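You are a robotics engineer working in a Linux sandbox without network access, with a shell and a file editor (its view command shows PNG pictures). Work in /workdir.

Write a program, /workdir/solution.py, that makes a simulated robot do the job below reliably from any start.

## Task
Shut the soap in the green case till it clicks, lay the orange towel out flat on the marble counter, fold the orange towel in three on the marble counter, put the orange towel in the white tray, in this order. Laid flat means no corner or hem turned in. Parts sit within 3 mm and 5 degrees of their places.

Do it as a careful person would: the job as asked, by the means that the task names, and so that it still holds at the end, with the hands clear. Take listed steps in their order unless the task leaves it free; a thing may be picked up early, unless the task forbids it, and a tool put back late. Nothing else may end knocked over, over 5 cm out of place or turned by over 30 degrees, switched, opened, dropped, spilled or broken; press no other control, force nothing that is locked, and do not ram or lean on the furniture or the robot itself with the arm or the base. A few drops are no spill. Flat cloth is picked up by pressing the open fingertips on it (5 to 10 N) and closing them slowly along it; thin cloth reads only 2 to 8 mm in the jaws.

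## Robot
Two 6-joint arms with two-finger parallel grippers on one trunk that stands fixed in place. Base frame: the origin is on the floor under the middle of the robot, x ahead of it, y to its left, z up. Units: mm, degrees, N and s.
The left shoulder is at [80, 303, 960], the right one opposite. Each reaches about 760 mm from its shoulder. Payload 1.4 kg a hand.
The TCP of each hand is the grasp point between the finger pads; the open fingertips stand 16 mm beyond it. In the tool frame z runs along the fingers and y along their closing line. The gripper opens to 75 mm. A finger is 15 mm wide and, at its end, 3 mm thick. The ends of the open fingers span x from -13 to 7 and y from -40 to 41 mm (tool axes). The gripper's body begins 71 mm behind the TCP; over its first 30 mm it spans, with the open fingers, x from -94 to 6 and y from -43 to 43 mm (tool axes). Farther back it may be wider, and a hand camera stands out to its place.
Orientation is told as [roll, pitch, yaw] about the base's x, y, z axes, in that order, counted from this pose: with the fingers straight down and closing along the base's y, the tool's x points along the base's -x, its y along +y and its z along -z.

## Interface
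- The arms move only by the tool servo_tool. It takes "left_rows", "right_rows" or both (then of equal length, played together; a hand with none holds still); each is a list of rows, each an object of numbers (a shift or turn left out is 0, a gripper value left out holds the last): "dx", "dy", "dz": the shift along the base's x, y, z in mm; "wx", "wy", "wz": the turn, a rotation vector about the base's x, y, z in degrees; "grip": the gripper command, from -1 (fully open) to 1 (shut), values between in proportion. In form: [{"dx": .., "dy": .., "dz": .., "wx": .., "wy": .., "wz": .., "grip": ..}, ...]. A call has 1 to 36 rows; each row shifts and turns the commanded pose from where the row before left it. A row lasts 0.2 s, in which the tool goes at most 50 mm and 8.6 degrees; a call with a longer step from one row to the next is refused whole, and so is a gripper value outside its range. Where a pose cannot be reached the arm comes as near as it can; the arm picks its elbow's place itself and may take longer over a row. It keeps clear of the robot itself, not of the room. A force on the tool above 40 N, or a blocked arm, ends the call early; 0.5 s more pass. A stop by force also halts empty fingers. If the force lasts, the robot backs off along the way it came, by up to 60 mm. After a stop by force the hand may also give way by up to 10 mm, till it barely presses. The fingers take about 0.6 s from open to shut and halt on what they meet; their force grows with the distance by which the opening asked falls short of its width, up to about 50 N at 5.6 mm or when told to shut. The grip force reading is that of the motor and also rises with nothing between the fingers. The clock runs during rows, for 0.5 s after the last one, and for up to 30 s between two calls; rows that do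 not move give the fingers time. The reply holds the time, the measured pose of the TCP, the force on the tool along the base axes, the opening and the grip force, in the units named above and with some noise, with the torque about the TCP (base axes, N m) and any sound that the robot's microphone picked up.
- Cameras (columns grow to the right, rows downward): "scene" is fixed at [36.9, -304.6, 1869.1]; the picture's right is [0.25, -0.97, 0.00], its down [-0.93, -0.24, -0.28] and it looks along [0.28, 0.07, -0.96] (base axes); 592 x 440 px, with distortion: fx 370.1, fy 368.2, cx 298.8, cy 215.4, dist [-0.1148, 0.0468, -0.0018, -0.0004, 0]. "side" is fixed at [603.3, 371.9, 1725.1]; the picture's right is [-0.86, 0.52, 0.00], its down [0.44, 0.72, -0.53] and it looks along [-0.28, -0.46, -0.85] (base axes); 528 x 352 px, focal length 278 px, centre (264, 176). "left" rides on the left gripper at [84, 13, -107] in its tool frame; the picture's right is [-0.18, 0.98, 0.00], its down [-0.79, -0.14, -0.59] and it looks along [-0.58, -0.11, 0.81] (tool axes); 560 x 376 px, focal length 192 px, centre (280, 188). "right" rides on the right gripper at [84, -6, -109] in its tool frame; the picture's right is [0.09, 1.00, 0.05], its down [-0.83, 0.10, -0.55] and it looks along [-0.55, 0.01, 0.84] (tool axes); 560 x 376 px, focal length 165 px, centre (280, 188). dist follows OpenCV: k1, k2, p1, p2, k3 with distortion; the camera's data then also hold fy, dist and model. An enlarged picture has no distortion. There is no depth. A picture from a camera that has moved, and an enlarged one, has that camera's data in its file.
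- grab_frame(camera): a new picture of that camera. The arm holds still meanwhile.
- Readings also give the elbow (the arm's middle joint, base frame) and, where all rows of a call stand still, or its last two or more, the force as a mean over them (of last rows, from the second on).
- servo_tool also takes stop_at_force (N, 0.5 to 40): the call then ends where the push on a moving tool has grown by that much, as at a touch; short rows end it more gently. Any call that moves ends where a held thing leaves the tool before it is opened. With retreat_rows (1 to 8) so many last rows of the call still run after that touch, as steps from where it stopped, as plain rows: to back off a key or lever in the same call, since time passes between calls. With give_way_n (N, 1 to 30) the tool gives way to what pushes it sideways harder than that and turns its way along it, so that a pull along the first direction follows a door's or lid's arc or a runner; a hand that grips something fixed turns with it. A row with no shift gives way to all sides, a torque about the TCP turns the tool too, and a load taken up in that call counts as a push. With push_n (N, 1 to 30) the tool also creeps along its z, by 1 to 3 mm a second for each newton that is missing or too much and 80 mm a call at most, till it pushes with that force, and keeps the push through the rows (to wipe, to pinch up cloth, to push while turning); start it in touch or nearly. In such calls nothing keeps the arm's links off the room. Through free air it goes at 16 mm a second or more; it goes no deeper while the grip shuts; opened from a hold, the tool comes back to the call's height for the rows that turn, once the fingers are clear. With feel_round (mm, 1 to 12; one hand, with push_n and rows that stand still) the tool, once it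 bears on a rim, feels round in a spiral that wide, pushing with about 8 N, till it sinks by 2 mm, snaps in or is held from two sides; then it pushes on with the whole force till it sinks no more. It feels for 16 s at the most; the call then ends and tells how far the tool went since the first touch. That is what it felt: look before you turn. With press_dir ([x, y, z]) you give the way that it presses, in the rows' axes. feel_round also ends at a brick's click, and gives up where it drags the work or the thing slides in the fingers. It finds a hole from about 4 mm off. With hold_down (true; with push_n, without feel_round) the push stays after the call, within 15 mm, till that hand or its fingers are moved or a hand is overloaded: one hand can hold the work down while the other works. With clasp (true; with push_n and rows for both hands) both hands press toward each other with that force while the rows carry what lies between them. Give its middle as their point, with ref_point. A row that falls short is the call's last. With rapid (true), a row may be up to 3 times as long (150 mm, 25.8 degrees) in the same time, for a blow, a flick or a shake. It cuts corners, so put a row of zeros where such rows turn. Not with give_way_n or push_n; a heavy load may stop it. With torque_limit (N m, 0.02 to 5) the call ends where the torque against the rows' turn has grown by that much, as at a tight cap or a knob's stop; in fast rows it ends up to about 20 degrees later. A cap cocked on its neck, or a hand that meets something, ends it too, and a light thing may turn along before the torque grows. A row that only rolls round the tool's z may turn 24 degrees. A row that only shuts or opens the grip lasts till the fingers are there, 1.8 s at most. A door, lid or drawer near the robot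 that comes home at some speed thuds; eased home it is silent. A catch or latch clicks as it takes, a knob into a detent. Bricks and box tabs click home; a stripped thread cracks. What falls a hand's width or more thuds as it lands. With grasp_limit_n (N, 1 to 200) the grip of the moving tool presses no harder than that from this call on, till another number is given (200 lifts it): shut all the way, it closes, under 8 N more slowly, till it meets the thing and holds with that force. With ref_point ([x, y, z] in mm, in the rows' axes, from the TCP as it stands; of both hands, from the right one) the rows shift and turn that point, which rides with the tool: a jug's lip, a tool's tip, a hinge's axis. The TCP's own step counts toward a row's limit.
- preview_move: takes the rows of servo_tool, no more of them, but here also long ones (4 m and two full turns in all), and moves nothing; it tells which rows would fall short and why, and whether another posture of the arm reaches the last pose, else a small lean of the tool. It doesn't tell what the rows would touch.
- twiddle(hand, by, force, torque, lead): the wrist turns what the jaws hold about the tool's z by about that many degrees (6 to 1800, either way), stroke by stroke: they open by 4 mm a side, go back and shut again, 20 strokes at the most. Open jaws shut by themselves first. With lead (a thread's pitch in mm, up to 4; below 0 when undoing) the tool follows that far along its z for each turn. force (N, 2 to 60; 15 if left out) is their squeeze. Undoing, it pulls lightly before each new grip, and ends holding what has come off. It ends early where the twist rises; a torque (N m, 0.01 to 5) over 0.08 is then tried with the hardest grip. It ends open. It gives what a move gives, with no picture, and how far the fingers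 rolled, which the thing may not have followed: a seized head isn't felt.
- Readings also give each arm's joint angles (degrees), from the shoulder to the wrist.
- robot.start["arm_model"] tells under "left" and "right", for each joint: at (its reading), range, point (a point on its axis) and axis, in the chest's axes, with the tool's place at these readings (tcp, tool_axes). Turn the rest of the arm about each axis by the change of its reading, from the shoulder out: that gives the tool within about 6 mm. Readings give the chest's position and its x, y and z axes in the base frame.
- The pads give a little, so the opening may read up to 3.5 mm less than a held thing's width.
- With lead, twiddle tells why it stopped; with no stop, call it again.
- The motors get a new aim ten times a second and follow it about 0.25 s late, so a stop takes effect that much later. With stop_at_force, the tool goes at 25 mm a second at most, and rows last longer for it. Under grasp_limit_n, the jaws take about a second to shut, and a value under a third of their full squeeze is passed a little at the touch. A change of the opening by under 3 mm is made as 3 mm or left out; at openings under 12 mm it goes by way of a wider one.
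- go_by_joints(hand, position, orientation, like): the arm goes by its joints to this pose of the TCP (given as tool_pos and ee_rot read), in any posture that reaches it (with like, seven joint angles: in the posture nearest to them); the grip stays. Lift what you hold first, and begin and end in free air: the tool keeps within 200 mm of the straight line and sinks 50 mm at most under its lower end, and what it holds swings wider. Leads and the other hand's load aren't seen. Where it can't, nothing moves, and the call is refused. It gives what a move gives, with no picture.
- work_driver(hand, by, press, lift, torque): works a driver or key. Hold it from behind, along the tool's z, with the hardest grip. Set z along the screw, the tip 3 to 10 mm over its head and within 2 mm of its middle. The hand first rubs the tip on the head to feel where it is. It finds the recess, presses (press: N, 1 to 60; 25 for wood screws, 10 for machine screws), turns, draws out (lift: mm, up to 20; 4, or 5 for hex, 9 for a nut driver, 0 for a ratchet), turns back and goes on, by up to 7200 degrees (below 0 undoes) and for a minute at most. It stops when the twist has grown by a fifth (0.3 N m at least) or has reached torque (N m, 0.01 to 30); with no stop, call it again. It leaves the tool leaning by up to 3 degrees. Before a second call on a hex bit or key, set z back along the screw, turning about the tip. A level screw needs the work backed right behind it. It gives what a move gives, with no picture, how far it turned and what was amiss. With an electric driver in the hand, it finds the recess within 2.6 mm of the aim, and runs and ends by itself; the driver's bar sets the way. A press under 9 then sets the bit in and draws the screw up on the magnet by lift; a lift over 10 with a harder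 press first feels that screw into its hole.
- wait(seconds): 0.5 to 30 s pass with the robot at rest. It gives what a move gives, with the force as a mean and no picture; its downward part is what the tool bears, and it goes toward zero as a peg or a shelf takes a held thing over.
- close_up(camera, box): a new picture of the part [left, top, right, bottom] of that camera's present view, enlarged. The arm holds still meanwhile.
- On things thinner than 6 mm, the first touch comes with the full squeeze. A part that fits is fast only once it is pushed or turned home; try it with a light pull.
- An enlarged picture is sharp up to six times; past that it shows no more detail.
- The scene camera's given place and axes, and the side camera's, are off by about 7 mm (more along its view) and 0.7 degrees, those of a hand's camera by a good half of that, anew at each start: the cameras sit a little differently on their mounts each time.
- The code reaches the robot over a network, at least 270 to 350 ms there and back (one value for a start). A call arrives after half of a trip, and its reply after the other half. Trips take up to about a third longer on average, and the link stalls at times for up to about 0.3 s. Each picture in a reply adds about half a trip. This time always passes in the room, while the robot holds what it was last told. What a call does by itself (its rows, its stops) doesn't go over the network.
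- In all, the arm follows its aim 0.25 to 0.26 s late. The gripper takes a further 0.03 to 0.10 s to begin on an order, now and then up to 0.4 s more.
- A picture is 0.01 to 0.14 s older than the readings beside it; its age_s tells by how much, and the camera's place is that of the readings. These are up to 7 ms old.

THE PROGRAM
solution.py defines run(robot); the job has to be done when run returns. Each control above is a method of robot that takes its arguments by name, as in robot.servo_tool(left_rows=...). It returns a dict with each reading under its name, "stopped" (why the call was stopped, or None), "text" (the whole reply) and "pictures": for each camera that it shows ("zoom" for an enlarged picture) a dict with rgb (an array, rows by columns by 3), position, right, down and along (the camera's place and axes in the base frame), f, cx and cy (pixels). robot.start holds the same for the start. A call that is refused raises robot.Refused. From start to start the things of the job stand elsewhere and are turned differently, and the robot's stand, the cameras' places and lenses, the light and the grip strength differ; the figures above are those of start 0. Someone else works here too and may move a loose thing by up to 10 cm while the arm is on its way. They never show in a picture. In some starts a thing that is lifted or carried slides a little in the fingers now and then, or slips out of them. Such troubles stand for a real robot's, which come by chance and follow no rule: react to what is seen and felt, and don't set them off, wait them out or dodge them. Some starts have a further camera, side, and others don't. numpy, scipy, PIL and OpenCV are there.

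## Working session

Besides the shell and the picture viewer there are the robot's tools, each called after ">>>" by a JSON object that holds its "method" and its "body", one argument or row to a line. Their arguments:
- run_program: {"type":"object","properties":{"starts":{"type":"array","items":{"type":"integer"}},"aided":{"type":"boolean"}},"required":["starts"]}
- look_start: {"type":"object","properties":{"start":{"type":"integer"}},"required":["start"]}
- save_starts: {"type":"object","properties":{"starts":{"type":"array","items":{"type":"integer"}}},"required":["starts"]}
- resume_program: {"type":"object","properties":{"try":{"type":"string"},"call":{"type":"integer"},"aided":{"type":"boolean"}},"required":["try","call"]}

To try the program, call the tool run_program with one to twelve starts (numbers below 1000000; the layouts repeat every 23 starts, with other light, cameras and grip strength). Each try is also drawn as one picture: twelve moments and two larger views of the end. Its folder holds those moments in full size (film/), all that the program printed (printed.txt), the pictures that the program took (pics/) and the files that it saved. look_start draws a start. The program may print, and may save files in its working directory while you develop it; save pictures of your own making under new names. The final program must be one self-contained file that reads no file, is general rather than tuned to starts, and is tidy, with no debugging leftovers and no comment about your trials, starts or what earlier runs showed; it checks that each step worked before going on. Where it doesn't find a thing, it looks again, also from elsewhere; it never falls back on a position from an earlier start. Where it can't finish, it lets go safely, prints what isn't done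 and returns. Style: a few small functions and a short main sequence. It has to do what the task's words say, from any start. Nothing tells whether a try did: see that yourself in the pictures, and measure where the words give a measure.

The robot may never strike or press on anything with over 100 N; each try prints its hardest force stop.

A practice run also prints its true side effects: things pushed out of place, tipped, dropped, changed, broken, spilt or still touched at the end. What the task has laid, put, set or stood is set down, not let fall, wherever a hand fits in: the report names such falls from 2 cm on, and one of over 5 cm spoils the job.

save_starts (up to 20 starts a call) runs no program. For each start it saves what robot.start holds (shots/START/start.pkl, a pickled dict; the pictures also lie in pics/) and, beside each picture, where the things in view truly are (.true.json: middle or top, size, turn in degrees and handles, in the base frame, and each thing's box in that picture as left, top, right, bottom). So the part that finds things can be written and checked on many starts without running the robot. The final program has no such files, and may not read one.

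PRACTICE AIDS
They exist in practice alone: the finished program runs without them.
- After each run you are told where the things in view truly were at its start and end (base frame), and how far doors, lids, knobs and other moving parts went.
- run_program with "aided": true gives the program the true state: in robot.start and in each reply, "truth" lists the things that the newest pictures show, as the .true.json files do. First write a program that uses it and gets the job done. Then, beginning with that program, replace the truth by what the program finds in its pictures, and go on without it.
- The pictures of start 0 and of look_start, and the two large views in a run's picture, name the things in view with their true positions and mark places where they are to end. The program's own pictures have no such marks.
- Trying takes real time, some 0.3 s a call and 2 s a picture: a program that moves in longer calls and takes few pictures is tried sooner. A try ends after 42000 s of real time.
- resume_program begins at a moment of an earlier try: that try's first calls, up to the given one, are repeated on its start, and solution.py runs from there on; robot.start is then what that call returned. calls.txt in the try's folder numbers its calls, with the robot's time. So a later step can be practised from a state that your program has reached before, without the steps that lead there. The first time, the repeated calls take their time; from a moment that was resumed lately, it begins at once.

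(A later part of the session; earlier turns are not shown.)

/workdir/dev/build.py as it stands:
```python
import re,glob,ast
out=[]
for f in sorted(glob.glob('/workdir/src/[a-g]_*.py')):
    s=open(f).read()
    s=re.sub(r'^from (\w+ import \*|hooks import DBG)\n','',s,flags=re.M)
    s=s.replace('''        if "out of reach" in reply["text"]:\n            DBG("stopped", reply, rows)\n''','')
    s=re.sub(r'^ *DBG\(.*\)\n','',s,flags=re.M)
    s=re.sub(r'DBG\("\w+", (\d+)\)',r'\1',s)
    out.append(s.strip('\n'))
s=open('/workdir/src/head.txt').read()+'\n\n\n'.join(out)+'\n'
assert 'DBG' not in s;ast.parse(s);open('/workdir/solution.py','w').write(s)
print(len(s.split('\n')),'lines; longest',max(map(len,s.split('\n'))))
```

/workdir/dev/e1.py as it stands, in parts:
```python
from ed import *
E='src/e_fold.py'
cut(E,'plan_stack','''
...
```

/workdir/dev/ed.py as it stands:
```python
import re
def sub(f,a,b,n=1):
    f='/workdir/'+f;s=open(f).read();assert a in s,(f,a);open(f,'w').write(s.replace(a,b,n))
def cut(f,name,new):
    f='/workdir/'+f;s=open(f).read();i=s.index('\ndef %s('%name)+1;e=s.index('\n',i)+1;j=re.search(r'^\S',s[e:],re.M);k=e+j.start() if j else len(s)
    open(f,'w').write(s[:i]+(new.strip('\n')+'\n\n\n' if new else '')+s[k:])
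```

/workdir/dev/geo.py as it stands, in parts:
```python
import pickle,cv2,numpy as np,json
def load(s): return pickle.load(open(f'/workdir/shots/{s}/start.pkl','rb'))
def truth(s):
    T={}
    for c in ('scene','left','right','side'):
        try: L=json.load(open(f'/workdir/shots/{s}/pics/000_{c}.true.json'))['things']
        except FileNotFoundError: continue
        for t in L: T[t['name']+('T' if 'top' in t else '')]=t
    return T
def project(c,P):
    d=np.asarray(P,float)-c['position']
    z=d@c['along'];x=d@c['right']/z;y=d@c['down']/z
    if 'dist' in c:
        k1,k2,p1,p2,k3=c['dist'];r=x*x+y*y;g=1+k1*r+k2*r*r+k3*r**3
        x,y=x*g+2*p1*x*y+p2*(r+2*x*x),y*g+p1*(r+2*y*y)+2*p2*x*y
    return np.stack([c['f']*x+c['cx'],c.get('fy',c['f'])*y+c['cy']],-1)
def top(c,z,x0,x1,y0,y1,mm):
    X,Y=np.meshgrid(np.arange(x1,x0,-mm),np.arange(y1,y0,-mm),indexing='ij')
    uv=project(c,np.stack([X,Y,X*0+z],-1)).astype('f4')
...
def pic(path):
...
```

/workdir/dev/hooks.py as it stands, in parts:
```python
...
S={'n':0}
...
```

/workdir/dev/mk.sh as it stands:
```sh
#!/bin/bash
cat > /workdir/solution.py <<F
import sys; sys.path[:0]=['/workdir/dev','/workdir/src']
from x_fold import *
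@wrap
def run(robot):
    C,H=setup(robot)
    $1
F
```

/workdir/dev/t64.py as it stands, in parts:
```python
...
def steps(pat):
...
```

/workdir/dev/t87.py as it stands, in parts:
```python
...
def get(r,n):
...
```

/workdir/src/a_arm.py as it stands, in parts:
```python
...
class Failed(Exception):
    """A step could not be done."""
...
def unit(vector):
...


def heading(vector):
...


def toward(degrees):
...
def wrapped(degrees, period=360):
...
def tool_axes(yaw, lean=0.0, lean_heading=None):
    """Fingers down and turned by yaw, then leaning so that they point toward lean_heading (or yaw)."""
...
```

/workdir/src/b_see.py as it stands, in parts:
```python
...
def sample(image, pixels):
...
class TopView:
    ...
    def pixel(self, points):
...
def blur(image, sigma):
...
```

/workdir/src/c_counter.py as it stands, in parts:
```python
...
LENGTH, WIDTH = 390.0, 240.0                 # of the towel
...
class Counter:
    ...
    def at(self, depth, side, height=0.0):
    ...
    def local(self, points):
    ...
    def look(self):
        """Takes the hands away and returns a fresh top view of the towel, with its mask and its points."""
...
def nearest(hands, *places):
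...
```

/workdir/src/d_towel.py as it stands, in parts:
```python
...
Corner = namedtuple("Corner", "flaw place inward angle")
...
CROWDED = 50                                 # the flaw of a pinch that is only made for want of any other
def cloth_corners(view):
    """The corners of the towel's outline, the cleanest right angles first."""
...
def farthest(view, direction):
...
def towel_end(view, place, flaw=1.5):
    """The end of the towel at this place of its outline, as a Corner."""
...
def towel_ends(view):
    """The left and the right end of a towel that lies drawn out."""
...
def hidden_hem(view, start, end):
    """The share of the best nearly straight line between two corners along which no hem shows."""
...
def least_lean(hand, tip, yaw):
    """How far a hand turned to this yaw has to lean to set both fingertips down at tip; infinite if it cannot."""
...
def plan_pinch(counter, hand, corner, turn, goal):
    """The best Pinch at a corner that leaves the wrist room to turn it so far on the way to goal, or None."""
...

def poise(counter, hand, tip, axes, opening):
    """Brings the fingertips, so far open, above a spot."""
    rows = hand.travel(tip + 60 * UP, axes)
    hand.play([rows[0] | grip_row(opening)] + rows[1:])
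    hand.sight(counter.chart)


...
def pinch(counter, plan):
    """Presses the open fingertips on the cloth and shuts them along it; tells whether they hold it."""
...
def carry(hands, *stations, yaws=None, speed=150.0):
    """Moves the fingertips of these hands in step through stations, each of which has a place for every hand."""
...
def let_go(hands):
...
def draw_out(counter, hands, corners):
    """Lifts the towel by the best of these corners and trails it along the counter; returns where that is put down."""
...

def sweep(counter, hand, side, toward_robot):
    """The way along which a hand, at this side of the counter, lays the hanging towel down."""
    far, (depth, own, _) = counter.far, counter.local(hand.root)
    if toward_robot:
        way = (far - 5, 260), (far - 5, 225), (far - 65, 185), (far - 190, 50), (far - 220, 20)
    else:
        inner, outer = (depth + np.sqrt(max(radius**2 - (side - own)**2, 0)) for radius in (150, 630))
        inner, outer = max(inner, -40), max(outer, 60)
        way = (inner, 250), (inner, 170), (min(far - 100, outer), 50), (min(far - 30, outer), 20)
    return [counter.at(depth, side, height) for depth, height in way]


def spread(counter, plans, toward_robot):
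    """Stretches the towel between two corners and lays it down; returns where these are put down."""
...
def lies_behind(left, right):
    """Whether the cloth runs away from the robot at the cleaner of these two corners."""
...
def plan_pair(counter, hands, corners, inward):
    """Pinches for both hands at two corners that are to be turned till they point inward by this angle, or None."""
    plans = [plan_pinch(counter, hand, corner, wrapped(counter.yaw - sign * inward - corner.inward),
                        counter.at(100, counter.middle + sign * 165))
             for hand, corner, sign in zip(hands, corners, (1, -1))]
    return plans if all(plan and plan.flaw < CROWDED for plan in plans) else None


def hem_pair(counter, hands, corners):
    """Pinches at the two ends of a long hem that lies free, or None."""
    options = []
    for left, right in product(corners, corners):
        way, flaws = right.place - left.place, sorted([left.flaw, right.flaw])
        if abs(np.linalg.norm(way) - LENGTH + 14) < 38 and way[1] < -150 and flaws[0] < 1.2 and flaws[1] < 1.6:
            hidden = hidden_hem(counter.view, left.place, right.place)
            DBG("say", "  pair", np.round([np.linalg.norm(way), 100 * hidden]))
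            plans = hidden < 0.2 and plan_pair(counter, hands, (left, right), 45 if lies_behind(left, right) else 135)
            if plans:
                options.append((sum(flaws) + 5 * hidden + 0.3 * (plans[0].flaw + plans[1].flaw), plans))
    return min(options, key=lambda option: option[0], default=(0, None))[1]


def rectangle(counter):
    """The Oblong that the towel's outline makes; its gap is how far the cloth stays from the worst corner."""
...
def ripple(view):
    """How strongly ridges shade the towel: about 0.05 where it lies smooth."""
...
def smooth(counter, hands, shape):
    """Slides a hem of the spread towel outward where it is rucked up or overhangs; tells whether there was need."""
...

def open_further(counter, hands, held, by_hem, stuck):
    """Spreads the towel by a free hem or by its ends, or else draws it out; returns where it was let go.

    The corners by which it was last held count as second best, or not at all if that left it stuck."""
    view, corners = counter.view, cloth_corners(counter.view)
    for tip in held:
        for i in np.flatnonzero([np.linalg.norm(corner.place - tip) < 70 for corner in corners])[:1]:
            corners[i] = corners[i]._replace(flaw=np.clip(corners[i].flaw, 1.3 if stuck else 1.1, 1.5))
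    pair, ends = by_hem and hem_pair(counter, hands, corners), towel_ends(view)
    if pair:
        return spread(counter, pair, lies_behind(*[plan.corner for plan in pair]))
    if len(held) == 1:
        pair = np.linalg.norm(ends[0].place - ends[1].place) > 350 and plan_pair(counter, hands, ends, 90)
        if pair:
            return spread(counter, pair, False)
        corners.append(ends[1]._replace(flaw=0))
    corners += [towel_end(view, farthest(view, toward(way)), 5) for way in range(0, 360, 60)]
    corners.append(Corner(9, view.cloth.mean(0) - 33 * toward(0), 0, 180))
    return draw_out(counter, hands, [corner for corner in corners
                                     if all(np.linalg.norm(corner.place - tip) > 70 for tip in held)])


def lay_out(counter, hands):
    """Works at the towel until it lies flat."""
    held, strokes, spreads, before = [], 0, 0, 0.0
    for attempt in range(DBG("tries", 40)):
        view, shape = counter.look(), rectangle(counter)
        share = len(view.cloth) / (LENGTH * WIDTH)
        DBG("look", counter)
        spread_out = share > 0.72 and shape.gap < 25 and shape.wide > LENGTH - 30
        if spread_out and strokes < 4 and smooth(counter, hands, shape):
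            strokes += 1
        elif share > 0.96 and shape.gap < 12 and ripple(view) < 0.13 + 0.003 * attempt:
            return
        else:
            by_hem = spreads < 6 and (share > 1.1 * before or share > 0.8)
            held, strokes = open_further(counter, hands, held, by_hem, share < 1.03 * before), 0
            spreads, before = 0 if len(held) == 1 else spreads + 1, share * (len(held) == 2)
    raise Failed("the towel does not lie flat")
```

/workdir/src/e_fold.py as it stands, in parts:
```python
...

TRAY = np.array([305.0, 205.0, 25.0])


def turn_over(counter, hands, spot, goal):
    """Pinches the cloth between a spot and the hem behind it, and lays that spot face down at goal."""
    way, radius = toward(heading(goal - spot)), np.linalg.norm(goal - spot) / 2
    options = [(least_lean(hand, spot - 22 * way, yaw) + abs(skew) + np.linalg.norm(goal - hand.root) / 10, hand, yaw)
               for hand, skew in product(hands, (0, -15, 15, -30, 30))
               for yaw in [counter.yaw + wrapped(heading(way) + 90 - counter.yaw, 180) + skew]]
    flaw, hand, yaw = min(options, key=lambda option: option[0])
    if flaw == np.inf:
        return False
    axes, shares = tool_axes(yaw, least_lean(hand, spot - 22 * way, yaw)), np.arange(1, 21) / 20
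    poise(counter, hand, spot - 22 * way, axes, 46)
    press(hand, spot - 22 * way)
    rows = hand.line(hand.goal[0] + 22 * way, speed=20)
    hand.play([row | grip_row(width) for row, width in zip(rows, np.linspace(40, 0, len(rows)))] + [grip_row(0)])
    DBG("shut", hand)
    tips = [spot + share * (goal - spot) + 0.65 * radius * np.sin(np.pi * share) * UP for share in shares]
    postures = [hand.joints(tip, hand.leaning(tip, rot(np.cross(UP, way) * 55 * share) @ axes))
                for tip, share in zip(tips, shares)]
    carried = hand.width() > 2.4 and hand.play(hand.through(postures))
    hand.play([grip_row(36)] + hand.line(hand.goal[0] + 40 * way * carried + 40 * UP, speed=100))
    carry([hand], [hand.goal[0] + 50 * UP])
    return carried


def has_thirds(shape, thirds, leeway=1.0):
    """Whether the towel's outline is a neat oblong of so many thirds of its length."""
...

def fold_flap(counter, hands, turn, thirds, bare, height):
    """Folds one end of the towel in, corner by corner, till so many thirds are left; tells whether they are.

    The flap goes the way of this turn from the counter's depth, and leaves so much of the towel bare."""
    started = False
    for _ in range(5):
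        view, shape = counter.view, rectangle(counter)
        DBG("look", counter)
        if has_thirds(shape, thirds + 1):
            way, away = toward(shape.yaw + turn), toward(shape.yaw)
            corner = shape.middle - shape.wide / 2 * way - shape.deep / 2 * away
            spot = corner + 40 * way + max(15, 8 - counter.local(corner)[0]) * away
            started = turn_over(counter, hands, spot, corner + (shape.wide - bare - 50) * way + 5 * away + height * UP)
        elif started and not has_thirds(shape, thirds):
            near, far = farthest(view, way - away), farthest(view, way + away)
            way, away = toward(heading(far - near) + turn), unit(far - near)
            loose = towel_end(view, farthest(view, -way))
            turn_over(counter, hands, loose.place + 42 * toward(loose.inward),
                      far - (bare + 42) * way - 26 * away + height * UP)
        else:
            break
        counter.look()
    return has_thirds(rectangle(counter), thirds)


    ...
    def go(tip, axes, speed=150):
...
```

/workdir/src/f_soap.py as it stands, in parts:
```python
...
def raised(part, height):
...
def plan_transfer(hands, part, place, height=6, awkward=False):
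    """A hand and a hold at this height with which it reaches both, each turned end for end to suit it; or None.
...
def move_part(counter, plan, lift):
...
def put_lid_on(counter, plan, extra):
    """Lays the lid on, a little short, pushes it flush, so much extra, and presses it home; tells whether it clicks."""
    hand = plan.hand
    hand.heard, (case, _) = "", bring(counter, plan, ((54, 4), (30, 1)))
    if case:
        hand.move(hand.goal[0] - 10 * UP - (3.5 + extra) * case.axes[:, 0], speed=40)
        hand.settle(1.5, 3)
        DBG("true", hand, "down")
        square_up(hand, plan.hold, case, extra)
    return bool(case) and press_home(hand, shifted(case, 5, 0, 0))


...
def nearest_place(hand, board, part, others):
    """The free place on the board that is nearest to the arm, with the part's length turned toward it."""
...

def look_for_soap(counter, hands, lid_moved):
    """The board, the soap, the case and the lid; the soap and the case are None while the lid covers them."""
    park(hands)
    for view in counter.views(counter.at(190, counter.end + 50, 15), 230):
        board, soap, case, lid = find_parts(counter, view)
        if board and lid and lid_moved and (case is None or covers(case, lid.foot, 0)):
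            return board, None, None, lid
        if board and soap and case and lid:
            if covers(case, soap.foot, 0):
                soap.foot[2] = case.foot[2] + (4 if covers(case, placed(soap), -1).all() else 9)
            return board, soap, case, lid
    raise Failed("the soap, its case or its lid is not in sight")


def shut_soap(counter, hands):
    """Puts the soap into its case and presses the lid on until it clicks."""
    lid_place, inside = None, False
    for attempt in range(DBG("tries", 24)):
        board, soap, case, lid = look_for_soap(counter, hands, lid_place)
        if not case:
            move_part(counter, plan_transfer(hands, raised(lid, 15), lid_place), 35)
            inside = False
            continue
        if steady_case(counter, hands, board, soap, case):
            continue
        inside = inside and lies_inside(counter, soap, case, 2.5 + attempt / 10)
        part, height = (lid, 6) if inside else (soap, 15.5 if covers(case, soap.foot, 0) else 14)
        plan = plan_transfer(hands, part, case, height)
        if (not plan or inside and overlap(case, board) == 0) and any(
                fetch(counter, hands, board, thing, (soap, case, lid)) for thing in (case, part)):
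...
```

```bash
cd /workdir; cat dev/x_fold.py; cat solution.py; cat dev/t64.py dev/t88.py dev/t89.py dev/t90.py; ls runs | tail -20
```

```text
from h_base import *
import d_towel,e_fold
def snap(C,tag,P,mm=150,cams=('scene',)):
    for cam in cams:
        if cam in C.robot.start['pictures']:
            r=dbg.zoom(C.robot,P,mm,cam);im=r['pictures']['zoom']['rgb'].copy();cv2.putText(im,tag,(5,25),0,.9,(0,0,255),2);S['k']=S.get('k',0)+1;cv2.imwrite('s%02d.png'%S['k'],im[...,::-1])
def where(C,hs,tag=''):
    t=dbg.things(C.robot.grab_frame(camera='scene')).get('orange towel')
    print('  ',tag,*[C.local(h.pose()[0]).astype(int) for h in hs],'|',*(C.local(np.array(t['own_corners'])).astype(int) if t else []))
def second(C,turn=-90,bare=LENGTH/3+17,height=35):
    view=C.view;way,away=toward(C.yaw+turn),toward(C.yaw)
    near, far = farthest(view, way - away), farthest(view, way + away)
    way, away = toward(heading(far - near) + turn), unit(far - near)
    loose = towel_end(view, farthest(view, -way))
    return loose.place + 42 * toward(loose.inward), far - (bare + 42) * way - 26 * away + height * UP
def over(counter, hands, spot, goal,arc=.65,steps=1,past=0,out=0):
    way, radius = toward(heading(goal - spot)), np.linalg.norm(goal - spot) / 2
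    options = [(least_lean(hand, spot - 22 * way, yaw) + abs(skew) + np.linalg.norm(goal - hand.root) / 10, hand, yaw)
               for hand, skew in product(hands, (0, -15, 15, -30, 30))
               for yaw in [counter.yaw + wrapped(heading(way) + 90 - counter.yaw, 180) + skew]]
    flaw, hand, yaw = min(options, key=lambda option: option[0]);print('spot',counter.local(spot),'goal',counter.local(goal))
    axes, shares = tool_axes(yaw, least_lean(hand, spot - 22 * way, yaw)), np.arange(1, 21) / 20
    poise(counter, hand, spot - 22 * way, axes, 46)
    press(hand, spot - 22 * way)
    rows = hand.line(hand.goal[0] + 22 * way, speed=20)
    hand.play([row | grip_row(width) for row, width in zip(rows, np.linspace(40, 0, len(rows)))] + [grip_row(0)])
    DBG("shut", hand)
    tips = [spot + np.sin(np.pi*share/2)**2 * (goal - spot) + arc * radius * np.sin(np.pi * share) * UP for share in shares]
    postures = [hand.joints(tip, hand.leaning(tip, rot(np.cross(UP, way) * 55 * share) @ rot(UP*past*np.sin(np.pi*share)) @ axes))
                for tip, share in zip(tips, shares)]
    mid=counter.at(120,counter.local((spot+goal)/2)[1])
    for part in np.array_split(postures,steps):
        if steps>1: where(counter,[hand]);S.get("snap") and snap(counter,"",mid)
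        hand.play(hand.through(part))
    if steps>1: where(counter,[hand]);S.get("snap") and snap(counter,"",mid)
    hand.play([grip_row(36)] + hand.line(hand.goal[0] + 40 * way + 40 * UP, speed=100))
    carry([hand], [hand.goal[0] + 50 * UP])
def spread2(counter, plans, toward_robot):
    hands = [plan.hand for plan in plans]
    lifted = all(pinch(counter, plan) for plan in plans) and carry(hands, [hand.goal[0] + 100 * UP for hand in hands])
    half = lifted and stretch(counter, plans)
    if half:
        where(counter,hands,'taut');snap(counter,'taut',counter.at(100,counter.middle,120),260,('side',))
        sides = min(counter.middle, counter.end - 65 - half) + np.array([half, -half])
        stations = list(zip(*[sweep(counter, hand, side, toward_robot) for hand, side in zip(hands, sides)]))
        if toward_robot and S.get('way'): stations=[[counter.at(counter.far+d,s,h) for s in sides] for d,h in S['way']]
        carry(hands, *stations[:2]);where(counter,hands,'start');snap(counter,'start',counter.at(200,counter.middle,120),260,('side',))
        if carry(hands, *stations[2:], speed=200):
            carry(hands, [tip - 18 * UP for tip in stations[-1]], speed=60)
            let_go(hands)
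            return stations[-1]
    return put_down(counter, hands)
def near_sweep(C,H):
    cs=[c for c in cloth_corners(C.view)];pair=[min(cs,key=lambda c:C.local(c.place)@[1,-s,0]) for s in(1,-1)]
    p=plan_pair(C,H,pair,45)
    if p: spread2(C,p,True)
    C.look();DBG('look',C)
import sys; sys.path[:0]=['/workdir/dev','/workdir/src']
from x_fold import *
@wrap
def run(robot):
    C,H=setup(robot)
    s,g=second(C);over(C,H,s,g+C.axes@[-7,-10,0],arc=1.0,steps=5,past=35);C.look();DBG('look',C)
import re,glob,sys,collections,numpy as np
def steps(pat):
  for f in sorted(glob.glob('/workdir/runs/%s/log.txt'%pat)):
    B=open(f).read().split('LOOK ')[1:];out=[]
    for b in B:
        m=re.match(r'd(\d+) (\d+)s ([\d.]+) (\d+)x(\d+) g(-?\d+) r([\d.]+)',b);P=re.findall(r'pinch (\w+) at.*?c(\d) (\d+)(?: w ([\d.]+))?',b)
        cs=[int(p[1]) for p in P];pair=[x for x in re.findall(r'pair \[ *(\d+)\. +(\d+)',b) if int(x[1])<20]
        k='S' if 'smooth' in b else 'T' if 'tray' in b else ('H' if pair else 'E') if len(P)==2 else 'D' if P else '.'
        if len(P)==2: k+={0:'=',2:'x'}.get((cs[0]-cs[1])%4,'l' if set(cs) in({0,1},{2,3}) else 's')
        out.append([k,float(m[3]),int(m[1]),P,int(m[6])])
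    fold=False
    for o in out:
        if o[0]=='D' and o[1]>.96: fold=True
        if o[0]=='T': fold=False
        if fold and o[0]=='D': o[0]='F'
        elif o[0][0] in 'HE': fold=False
    yield f.split('/')[-2],out
if __name__=='__main__':
  for r,o in steps(sys.argv[1]): print(r[9:],' '.join('%d%s'%(100*x[1],x[0]) for x in o if x[0] not in 'FT.'))
from t87 import *
for r,n in(('053_start27',11),('059_start115',5),('059_start115',42),('076_start127',3),('054_start10',6)):
    C,H,t=get(r,n);h=H[0];print(r,'root',C.local(h.root)[:2].round(),'end',round(C.end),[(C.local(c.place)[:2].round().tolist(),round(np.linalg.norm((c.place+33*toward(c.inward)-h.root)[:2]))) for c in cloth_corners(C.view)[:4]])
    print('  reach',[max(d for d in range(400,800,5) if min(h.slack(np.r_[(h.root+d*toward(-40))[:2],765+z],tool_axes(-40,l)) for z in(-10,50))>2) for l in(0,10,20,30,40,45,50)])
import geo
for s in range(46):
    T=geo.truth(s);c=T['marble counterT'];R=rot(UP*(c['yaw']+90));b=T.get('soap board')
    if b: p=(np.array([60,300,0])-c['top'])@R;q=(np.array(b['centre'])-c['top'])@R;print(s,'%d,%d'%(p[0]+157,p[1]-q[1]+70),end='; ')
from t41 import *
import re
rows=[]
for f in sorted(glob.glob('/workdir/runs/0[2357]*/look*.pkl')):
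    t=pickle.load(open(f,'rb'))[4]
    if not t or t['lies_open']>.95 or f[14:17] in('055','056','057','058','070','071','072','073','075','077','078') or '030'<=f[14:17]<'050': continue
    C,t=loadlook(f);v=C.view;v.cloth=v.points[v.towel];s=rectangle(C)
    if has_thirds(s,1,1.5) or has_thirds(s,2): continue
    cs=cloth_corners(v);cs+=[e._replace(flaw=4.01) for e in towel_ends(v) if all(np.linalg.norm(e.place-c.place)>25 for c in cs)];oc=np.array(t['own_corners'])[:,:2]
    for l,r in product(cs,cs):
        w=r.place-l.place;L=np.linalg.norm(w);c,o=sorted((l,r),key=lambda c:c.flaw)
        if 290<L<425 and w[1]<-150 and c.flaw<1.6:
            h=hidden_hem(v,l.place,r.place)
            if h>.3: continue
            d=min(max(np.linalg.norm(oc[a]-l.place[:2]),np.linalg.norm(oc[b]-r.place[:2])) for a,b in((0,1),(1,0),(2,3),(3,2)))
            rows.append((f,L,c.flaw,o.flaw,abs(abs(wrapped(heading(w)-c.inward,180))-45),h,d,len(v.cloth)/93600,l.place,r.place))
pickle.dump(rows,open('/tmp/rows.pkl','wb'));print(len(rows))
import pickle,numpy as np
R=pickle.load(open('/tmp/rows.pkl','rb'));A=np.array([r[1:8] for r in R]);L,f0,f1,sk,h,d,sh=A.T;good=d<55
def tab(n,x,bins,m): print(n,*['%g:%d/%d'%(b,(good&m&(x>=a)&(x<b)).sum(),(m&(x>=a)&(x<b)).sum()) for a,b in zip(bins,bins[1:])])
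ok=dict(L=(L>338)&(L<414),f0=f0<1.2,h=h<.2,sk=sk<15)
def but(k): return np.all([v for n,v in ok.items() if n!=k],0)
tab('L',L,[290,310,325,338,350,365,380,395,405,414,425],but('L'));tab('f0',f0,[0,.5,.7,.9,1.2,1.4,1.6],but('f0'));tab('f1',f1,[0,.8,1.2,1.6,2.2,3,4,4.02,10],but(''));tab('sk',sk,[0,4,8,12,16,20,25,46],but('sk'));tab('h',h,[0,.02,.04,.07,.1,.15,.2,.3],but('h'))
061_start1
061_start2
062_start120
063_start120
064_start120
065_start121
066_start121
067_start121
068_start121
069_start121
070_start121
071_start121
072_start121
073_start120
074_start127
074_start131
075_start117
076_start127
077_start117
078_start117
```

```bash
cd /workdir/dev && cat > /tmp/e.py <<'E'
from ed import *
# 1 lid retry
sub('src/f_soap.py','''            move_part(counter, plan_transfer(hands, raised(lid, 15), lid_place), 35)
''','''            take_lid_off(counter, hands, board, lid, lid_place)
''')
sub('src/f_soap.py','''def look_for_soap(''','''def take_lid_off(counter, hands, board, lid, old_place):
    """Takes a lid that has not clicked off the case, to where it lay before or to another free place."""
    for place in (old_place, nearest_place(nearest(hands, board.foot), board, lid, [lid])):
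        plan = plan_transfer(hands, raised(lid, 15), place, awkward=True)
        if plan:
            return move_part(counter, plan, 35)
    raise Failed("the lid is out of reach")


def look_for_soap(''')
sub('src/f_soap.py','(3.5 + extra) * case.axes','(4.5 + extra) * case.axes')
# 2 fold
sub('src/e_fold.py','''TRAY = np.array([305.0, 205.0, 25.0])
''','''TRAY = np.array([305.0, 205.0, 25.0])
SHARES = np.arange(1, 21) / 20
LOW_ARCH = np.column_stack([SHARES, 0.325 * np.sin(np.pi * SHARES)])      # way and height, as shares of its span
ROUND_ARCH = np.column_stack([np.sin(np.pi / 2 * SHARES)**2, 0.5 * np.sin(np.pi * SHARES)])
''')
sub('src/e_fold.py','''def turn_over(counter, hands, spot, goal):
    """Pinches the cloth between a spot and the hem behind it, and lays that spot face down at goal."""
    way, radius = toward(heading(goal - spot)), np.linalg.norm(goal - spot) / 2
''','''def turn_over(counter, hands, spot, goal, arch):
    """Pinches the cloth between a spot and the hem behind it, and lays that spot face down at goal."""
    way, tips = toward(heading(goal - spot)), spot + arch @ [goal - spot, np.linalg.norm(goal - spot) * UP]
''')
sub('src/e_fold.py','''    axes, shares = tool_axes(yaw, least_lean(hand, spot - 22 * way, yaw)), np.arange(1, 21) / 20
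''','''    axes = tool_axes(yaw, least_lean(hand, spot - 22 * way, yaw))
''')
sub('src/e_fold.py','''    tips = [spot + share * (goal - spot) + 0.65 * radius * np.sin(np.pi * share) * UP for share in shares]
''','')
sub('src/e_fold.py','zip(tips, shares)]','zip(tips, SHARES)]')
cut('src/e_fold.py','fold_flap','''
def near_corner(shape, turn):
    """The near corner of an Oblong from which it stretches the way of this turn; that way; and the way along it."""
    way, away = toward(shape.yaw + turn), toward(shape.yaw)
    return shape.middle - shape.wide / 2 * way - shape.deep / 2 * away, way, away


def is_pleated(view, corner, way, away):
    """Whether an edge runs beside the fold that begins at this corner, where the flap has doubled back on itself."""
    places = corner + np.moveaxis(np.mgrid[45:130:2, 22:88], 0, -1) @ [away, way]
    tones = sample(blur(np.log(view.rgb[..., 1] + 6), 1.2), view.pixel(places))
    DBG("say", "  pleat %.3f" % np.median(np.abs(np.gradient(tones, axis=1)).max(1)))
    return np.median(np.abs(np.gradient(tones, axis=1)).max(1)) > 0.037


def fold_flap(counter, hands, turn, thirds, bare, height):
    """Folds one end of the towel in, corner by corner, till so many thirds are left; tells whether they are.

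    The flap goes the way of this turn from the counter's depth, and leaves so much of the towel bare."""
    started = False
    for _ in range(5):
        view, shape = counter.view, rectangle(counter)
        DBG("look", counter)
        if has_thirds(shape, thirds):
            return not is_pleated(view, *near_corner(shape, turn))
        if has_thirds(shape, thirds + 1):
            corner, way, away = near_corner(shape, turn)
            started = turn_over(counter, hands, corner + 40 * way + max(15, 8 - counter.local(corner)[0]) * away,
                                corner + (shape.wide - bare - 50) * way + 5 * away + height * UP, LOW_ARCH)
        elif started:
            near, far = farthest(view, way - away), farthest(view, way + away)
            way, away = toward(heading(far - near) + turn), unit(far - near)
            loose = towel_end(view, farthest(view, -way))
            turn_over(counter, hands, loose.place + 42 * toward(loose.inward),
                      far - (bare + 31) * way - 34 * away + height * UP, ROUND_ARCH)
        else:
            break
        counter.look()
    return False
''')
# 3 sweep, 4 lay-out
cut('src/d_towel.py','sweep','''
def sweep(counter, hand, side, toward_robot):
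    """The way along which a hand, at this side of the counter, lays the hanging towel down."""
    far, (inner, outer, utmost) = counter.far, depths_at(counter, hand, side, [150, 630, 715])
    if toward_robot:
        first = np.clip(utmost, far - 5, far + 5)
        way = (first, 280), (first, 255), (far - 65, 185), (far - 190, 50), (far - 220, 20)
    else:
        inner, outer = max(inner, -40), max(outer, 60)
        way = (inner, 250), (inner, 170), (min(far - 100, outer), 50), (min(far - 30, outer), 20)
    return [counter.at(depth, side, height) for depth, height in way]
''')
sub('src/d_towel.py','carry(hands, *stations[2:], speed=200)','carry(hands, *stations[2:], speed=245 if toward_robot else 200)')
cut('src/d_towel.py','trail','''
def depths_at(counter, hand, side, distances):
    """The depths at which this side of the counter is so far from the arm's root."""
    depth, own, _ = counter.local(hand.root)
    return depth + np.sqrt(np.maximum(np.square(distances) - (side - own)**2, 0))


def easy_depth(counter, hand, side):
    return np.clip(depths_at(counter, hand, side, 605), 35, 100)


def trail(counter, hand):
    """The way along which this hand can best trail the hanging towel onto the counter, to the left hand's reach."""
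    (depth, side, _), last = counter.local(hand.root), easy_depth(counter, counter.hands[0], counter.end - 65)
    start = max(counter.end - 540, side - np.sqrt(max(690**2 - (100 - depth)**2, 0)))
    stop = min(counter.end - 65, side + np.sqrt(max(650**2 - (100 - depth)**2, 0)))
    return [counter.at(100 + share**3 * (last - 100), start + share * (stop - start), height)
            for share, height in ((0, 450), (0.22, 370), (0.82, 45), (1, 20))]
''')
cut('src/d_towel.py','hem_pair','''
def free_hems(view, held, stuck):
    """The left and right ends of the long hems that lie free, the surest first.

    The corners by which the towel was last held count as second best, and not as a pair if that left it stuck."""
    corners, options = cloth_corners(view), []
    corners += [end._replace(flaw=3) for end in towel_ends(view)
                if all(np.linalg.norm(end.place - corner.place) > 25 for corner in corners)]
    for tip in held:
        for i in np.flatnonzero([np.linalg.norm(corner.place - tip) < 70 for corner in corners])[:1]:
            corners[i] = corners[i]._replace(flaw=np.clip(corners[i].flaw, 1.3 if stuck else 1.1, 1.5))
    for left, right in product(corners, corners):
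        way, (clean, other) = right.place - left.place, sorted([left, right], key=lambda corner: corner.flaw)
        askew = abs(abs(wrapped(heading(way) - clean.inward, 180)) - 45)
        if -65 < np.linalg.norm(way) - LENGTH < 22 and way[1] < -150 and clean.flaw < 1.2 and askew < 16:
            hidden = hidden_hem(view, left.place, right.place)
            DBG("say", "  pair", np.round([np.linalg.norm(way), 100 * hidden]))
            if hidden < 0.2:
                options.append((clean.flaw + 0.4 * min(other.flaw, 3) + 5 * hidden + askew / 15, (left, right)))
    return [hem for _, hem in sorted(options, key=lambda option: option[0])]


def plan_hem(counter, hands, hems):
    """Pinches at the two ends of the first of these hems that the hands can take, or None."""
    return next(filter(None, (plan_pair(counter, hands, hem, 45 if lies_behind(*hem) else 135) for hem in hems)), None)


def tow(counter, hands, hem):
    """Lets the other hand drag the end of a hem toward the hand that cannot pinch it; tells whether it has tried."""
    for hand, other, corner, side in zip(hands, hands[::-1], hem, (counter.end - 65, counter.middle - 165)):
        goal = counter.at(easy_depth(counter, hand, side), side)
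        own, plan = (plan_pinch(counter, either, corner, 0, goal) for either in (hand, other))
        if is_roomy(plan) and not is_roomy(own):
            DBG("say", "  tow", counter.local(goal).round())
            goal = plan.tip + (goal - plan.tip) / max(np.linalg.norm(goal - plan.tip) / 120, 1)
            if pinch(counter, plan):
                carry([other], [plan.tip + 25 * UP], [goal + 25 * UP], [goal + 5 * UP], speed=100)
            let_go([other])
            return True
    return False
''')
sub('src/d_towel.py','''    return plans if all(plan and plan.flaw < CROWDED for plan in plans) else None''','''    return plans if all(map(is_roomy, plans)) else None''')
sub('src/d_towel.py','''def poise(counter''','''def is_roomy(plan):
    return bool(plan) and plan.flaw < CROWDED


def poise(counter''')
cut('src/d_towel.py','open_further','''
def shake_out(counter, hands, held):
    """Spreads the towel by its ends if it lies drawn out, or else draws it out; returns where it was let go."""
    view = counter.view
    corners, ends = cloth_corners(view), towel_ends(view)
    if len(held) == 1:
        pair = np.linalg.norm(ends[0].place - ends[1].place) > 350 and plan_pair(counter, hands, ends, 90)
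        if pair:
            return spread(counter, pair, False)
        corners.append(ends[1]._replace(flaw=0))
    corners += [towel_end(view, farthest(view, toward(way)), 5) for way in range(0, 360, 60)]
    corners.append(Corner(9, view.cloth.mean(0) - 33 * toward(0), 0, 180))
    return draw_out(counter, hands, [corner for corner in corners
                                     if all(np.linalg.norm(corner.place - tip) > 70 for tip in held)])
''')
cut('src/d_towel.py','lay_out','''
def lay_out(counter, hands):
    """Works at the towel until it lies flat: by a free hem for as long as that opens it further, or else afresh."""
    held, strokes, spreads, before, towed = [], 0, 0, 0.0, False
    for attempt in range(DBG("tries", 60)):
        view, shape = counter.look(), rectangle(counter)
        share = len(view.cloth) / (LENGTH * WIDTH)
        DBG("look", counter)
        spread_out = share > 0.72 and shape.gap < 25 and shape.wide > LENGTH - 30
        if spread_out and strokes < 4 and smooth(counter, hands, shape):
            strokes += 1
            continue
        if share > 0.96 and shape.gap < 12 and ripple(view) < 0.13 + 0.002 * attempt:
            return
        gaining = spreads < 5 and share > min(1.1 * before, 0.8)
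        hems = free_hems(view, held, share < 1.03 * before) if gaining else []
        plans, strokes = plan_hem(counter, hands, hems), 0
        towed = not plans and not towed and any(tow(counter, hands, hem) for hem in hems)
        if plans:
            held = spread(counter, plans, lies_behind(*[plan.corner for plan in plans]))
            spreads, before = spreads + 1, share * (len(held) == 2)
        elif towed:
            before = 0.0
        else:
            held, spreads, before = shake_out(counter, hands, held), 0, 0.0
    raise Failed("the towel does not lie flat")
''')
E
python /tmp/e.py && cd /workdir && python dev/build.py && python -m pyflakes solution.py; wc -l solution.py
```

```text
Traceback (most recent call last):
  File "/tmp/e.py", line 1, in <module>
    from ed import *
ModuleNotFoundError: No module named 'ed'
wc: solution.py: No such file or directory
```

```bash
cd /workdir/dev && PYTHONPATH=. python /tmp/e.py && cd /workdir && python dev/build.py && wc -l solution.py; python -m pyflakes solution.py; cat dev/build.py; cd dev; python t88.py | tail -1
```

```text
1687 lines; longest 120
1686 solution.py
import re,glob,ast
out=[]
for f in sorted(glob.glob('/workdir/src/[a-g]_*.py')):
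    s=open(f).read()
    s=re.sub(r'^from (\w+ import \*|hooks import DBG)\n','',s,flags=re.M)
    s=s.replace('''        if "out of reach" in reply["text"]:\n            DBG("stopped", reply, rows)\n''','')
    s=re.sub(r'^ *DBG\(.*\)\n','',s,flags=re.M)
    s=re.sub(r'DBG\("\w+", (\d+)\)',r'\1',s)
    out.append(s.strip('\n'))
s=open('/workdir/src/head.txt').read()+'\n\n\n'.join(out)+'\n'
assert 'DBG' not in s;ast.parse(s);open('/workdir/solution.py','w').write(s)
print(len(s.split('\n')),'lines; longest',max(map(len,s.split('\n'))))
0 -299,383; 1 -169,288; 2 -196,173; 4 -187,370; 5 -271,233; 6 -306,175; 7 -249,213; 8 -242,218; 9 -189,295; 10 -187,-8; 12 -266,240; 13 -192,183; 14 -217,204; 16 -160,232; 17 -201,157; 18 -288,143; 19 -205,264; 20 -189,274; 21 -201,-203; 22 -333,63; 24 -168,188; 25 -296,173; 27 -286,370; 28 -271,233; 30 -301,462; 31 -192,268; 32 -189,295; 33 -187,-8; 35 -216,189; 36 -242,233; 37 -219,197; 38 -307,343; 39 -160,232; 41 -338,93; 42 -155,214; 43 -189,274; 44 -254,146; 45 -383,263; 
python3.13: No module named pyflakes
```

```bash
cd /workdir/dev && cat > t91.py <<'E'
from t87 import *
import hooks,io,contextlib,time
d_towel.pinch=lambda c,p:False;d_towel.let_go=lambda h:None
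for r,o in steps('05[39]*'):
    out=[]
    for n,(p,x) in enumerate(zip(o,o[1:]),2):
        if x[0][0] in 'DHE' and x[1]<.96:
            C,H,t=get(r,n);C.hands=H;hooks.S['C']=C
            with contextlib.redirect_stdout(io.StringIO()):
                t0=time.time();hems=free_hems(C.view,[],False);pl=plan_hem(C,H,hems);tw=not pl and any(tow(C,H,h) for h in hems);trail(C,H[1]);sweep(C,H[0],0,True)
            out.append(x[0][0]+':'+('H' if pl else 't' if tw else 'u' if hems else '-'))
    print(r,*out)
E
python t91.py; ./mk.sh "stow_towel(C,H);S['say']='done %ds'%max(h.reply['time_s'] for h in H)"
```

```text
053_start13 H:H H:H
053_start27 D:- D:- H:H H:H D:H D:- D:- D:- E:- D:t H:H D:t H:H
053_start3 D:- E:- D:- H:H H:H H:H
053_start7 E:H D:u E:- H:- H:H H:H
059_start115 E:H D:t E:- D:t E:- D:- H:H D:H D:- H:H H:H H:H H:H E:- D:H H:- H:H H:H D:- H:H D:H E:- D:t E:- D:- E:- D:- E:- D:t E:- D:- E:- D:t E:- D:- E:- D:- H:H D:- D:- D:- D:- D:- D:- D:- D:H D:t H:H D:H H:H H:H H:H
059_start116 D:- D:- D:- H:- H:H H:H H:H D:H E:H H:H
059_start117 E:- H:H
059_start120 D:- E:- H:H D:H H:- D:H H:H H:H
059_start121 E:- H:H H:H H:H H:H H:H H:H D:- H:H D:H H:H H:H H:t D:u E:u D:H H:H H:H D:- H:H H:H
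059_start123 H:H
059_start124 E:- D:- E:- H:H H:H
059_start126 D:- H:H H:H H:H H:H H:H H:H H:H H:H H:H H:H H:H H:H H:H H:H H:H H:H H:H H:H H:H H:H H:H H:H
```

>>> {"method": "run_program", "body": {
  "starts": [30,127],
  "aided": true
}}

```text
start 30: the program ran to its end; ended at 1344 s after 613 calls; force stops 0; side effects: none; picture: runs/079_start30/film.png
truly, at the start (base frame, mm): green soap case middle [487.0, -117.0, 788.0], turned -5.0 degrees; small soap cake middle [395.0, -145.0, 790.0], turned 53.0 degrees; soap case lid middle [565.0, -164.0, 789.0], turned 174.0 degrees; orange towel middle [463.0, -688.0, 792.0], its own corners [[409.0, -607.0, 776.0], [541.0, -676.0, 776.0], [623.0, -662.0, 781.0], [378.0, -771.0, 776.0]], 31% lying open; marble counter top [505.0, -99.0, 773.0], turned -92.0 degrees; white tray top [524.0, 82.0, 777.0], turned -2.0 degrees; white tray middle [524.0, 82.0, 785.0], turned -2.0 degrees; tablet counting tray middle [647.0, -473.0, 778.0], turned -89.0 degrees; soap board middle [493.0, -108.0, 776.0], turned -10.0 degrees; rechargeable battery middle [357.0, -363.0, 571.0], turned 151.0 degrees; medicine cup middle [616.0, -624.0, 793.0], turned 25.0 degrees; rechargeable battery middle [394.0, -366.0, 571.0], turned -118.0 degrees; blue face flannel middle [689.0, 285.0, 778.0], its own corners [[657.0, 197.0, 776.0], [658.0, 199.0, 781.0], [649.0, 366.0, 781.0], [646.0, 366.0, 776.0]], 56% lying open; folded glasses middle [504.0, 661.0, 793.0], turned -52.0 degrees; tablet crusher middle [652.0, -242.0, 806.0], turned -24.0 degrees
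truly, at the end (base frame, mm): green soap case middle [487.0, -117.0, 788.0], turned -5.0 degrees; small soap cake middle [372.0, -139.0, 790.0], turned 77.0 degrees; soap case lid middle [565.0, -164.0, 789.0], turned 174.0 degrees; orange towel middle [428.0, -393.0, 777.0], its own corners [[474.0, -590.0, 776.0], [490.0, -196.0, 776.0], [321.0, -200.0, 774.0], [305.0, -578.0, 762.0]], 80% lying open; marble counter top [505.0, -99.0, 773.0], turned -92.0 degrees; white tray top [524.0, 82.0, 777.0], turned -2.0 degrees; soap board middle [493.0, -108.0, 776.0], turned -10.0 degrees; medicine cup middle [616.0, -624.0, 793.0], turned 25.0 degrees; rechargeable battery middle [354.0, -225.0, 571.0], turned -9.0 degrees; rechargeable battery middle [352.0, -183.0, 571.0], turned -129.0 degrees; rechargeable battery middle [392.0, -225.0, 571.0], turned -74.0 degrees; rechargeable battery middle [356.0, -272.0, 571.0], turned -74.0 degrees; rechargeable battery middle [357.0, -143.0, 571.0], turned -165.0 degrees; rechargeable battery middle [350.0, -316.0, 571.0], turned -142.0 degrees; top hearing drawer middle [460.0, -313.0, 591.0], slid to 70.2 (shut 0.0, open 380.0); rechargeable battery middle [394.0, -145.0, 571.0], turned 154.0 degrees
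truly, parts that move: crusher lever turns from 0 (shut) to 80 (open) degrees: 80 at the start, 80 to 80 on the way, 80 at the end; top hearing drawer slides from 0 (shut) to 380 (open) mm: 70.2 at the start, 70.2 to 70.2 on the way, 70.2 at the end; monday lid turns from 0 (shut) to 115 (open) degrees: -0 at the start, -0 to -0 on the way, -0 at the end; tuesday lid turns from 0 (shut) to 115 (open) degrees: -0 at the start, -0 to -0 on the way, -0 at the end; saturday lid turns from 0 (shut) to 115 (open) degrees: -0 at the start, -0 to -0 on the way, -0 at the end; friday lid turns from 0 (shut) to 115 (open) degrees: -0 at the start, -0 to -0 on the way, -0 at the end; water thermometer power button slides from 0 (shut) to 3 (open) mm: -0 at the start, -0 to -0 on the way, -0 at the end; top tablet drawer slides from 0 (shut) to 380 (open) mm: 0 at the start, 0 to 0 on the way, 0 at the end
[0.34, 0.25, 0.25, 0.25, 0.43, 0.53, 0.73, 0.86, 0.6, 0.58, 0.63, 0.49, 0.41, 0.41, 0.57, 0.57, 0.6, 0.48, 0.59, 0.53, 0.56, 0.69, 0.94, 0.95]  Failed('the towel does not lie flat')

start 127: the program ran to its end; ended at 1242 s after 584 calls; force stops 0; side effects: none; picture: runs/079_start127/film.png
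truly, at the start (base frame, mm): green soap case middle [542.0, 220.0, 782.0], turned 22.0 degrees; small soap cake middle [449.0, 156.0, 784.0], turned 138.0 degrees; soap case lid middle [628.0, 237.0, 783.0], turned -10.0 degrees; orange towel middle [581.0, -333.0, 786.0], its own corners [[558.0, -238.0, 770.0], [661.0, -345.0, 770.0], [733.0, -380.0, 775.0], [454.0, -392.0, 771.0]], 33% lying open; marble counter top [543.0, 238.0, 767.0], turned -84.0 degrees; white tray top [544.0, 419.0, 771.0], turned 7.0 degrees; white tray middle [544.0, 419.0, 780.0], turned 7.0 degrees; soap board middle [552.0, 231.0, 770.0], turned 11.0 degrees
truly, at the end (base frame, mm): green soap case middle [542.0, 220.0, 782.0], turned 22.0 degrees; small soap cake middle [449.0, 156.0, 784.0], turned 137.0 degrees; soap case lid middle [628.0, 237.0, 783.0], turned -10.0 degrees; orange towel middle [557.0, -77.0, 778.0], its own corners [[507.0, 147.0, 770.0], [504.0, -247.0, 770.0], [630.0, -162.0, 770.0], [448.0, -59.0, 772.0]], 48% lying open; marble counter top [543.0, 238.0, 767.0], turned -84.0 degrees; white tray top [544.0, 419.0, 771.0], turned 7.0 degrees; soap board middle [552.0, 231.0, 770.0], turned 11.0 degrees; tablet middle [705.0, -71.0, 774.0], turned 5.0 degrees; tablet crusher middle [770.0, 140.0, 800.0], turned -22.0 degrees; crusher lever middle [797.0, 209.0, 911.0], turned to 80.0 degrees (shut 0.0, open 80.0); tablet middle [745.0, -68.0, 774.0], turned 5.0 degrees; tablet middle [709.0, -116.0, 774.0], turned 5.0 degrees; tablet counting tray middle [729.0, -114.0, 772.0], turned -85.0 degrees; tablet middle [749.0, -112.0, 774.0], turned 4.0 degrees; white tray middle [544.0, 419.0, 780.0], turned 7.0 degrees; tablet middle [713.0, -160.0,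 774.0], turned 4.0 degrees
truly, parts that move: top hearing drawer slides from 0 (shut) to 380 (open) mm: 0 at the start, 0 to 0 on the way, 0 at the end; crusher lever turns from 0 (shut) to 80 (open) degrees: 80 at the start, 80 to 80 on the way, 80 at the end; sunday lid turns from 0 (shut) to 115 (open) degrees: -0 at the start, -0 to -0 on the way, -0 at the end; monday lid turns from 0 (shut) to 115 (open) degrees: -0 at the start, -0 to -0 on the way, -0 at the end; wednesday lid turns from 0 (shut) to 115 (open) degrees: -0 at the start, -0 to -0 on the way, -0 at the end; tuesday lid turns from 0 (shut) to 115 (open) degrees: -0 at the start, -0 to -0 on the way, -0 at the end; thursday lid turns from 0 (shut) to 115 (open) degrees: -0 at the start, -0 to -0 on the way, -0 at the end; water thermometer power button slides from 0 (shut) to 3 (open) mm: -0 at the start, -0 to -0 on the way, -0 at the end
[0.34, 0.4, 0.61, 0.61, 0.45, 0.42, 0.4, 0.41, 0.4, 0.5, 0.54, 0.6, 0.49, 0.83, 0.83, 0.81, 0.84, 0.82, 0.85, 0.82, 0.84, 0.87, 0.95, 0.89]  Failed('the towel does not lie flat')
```

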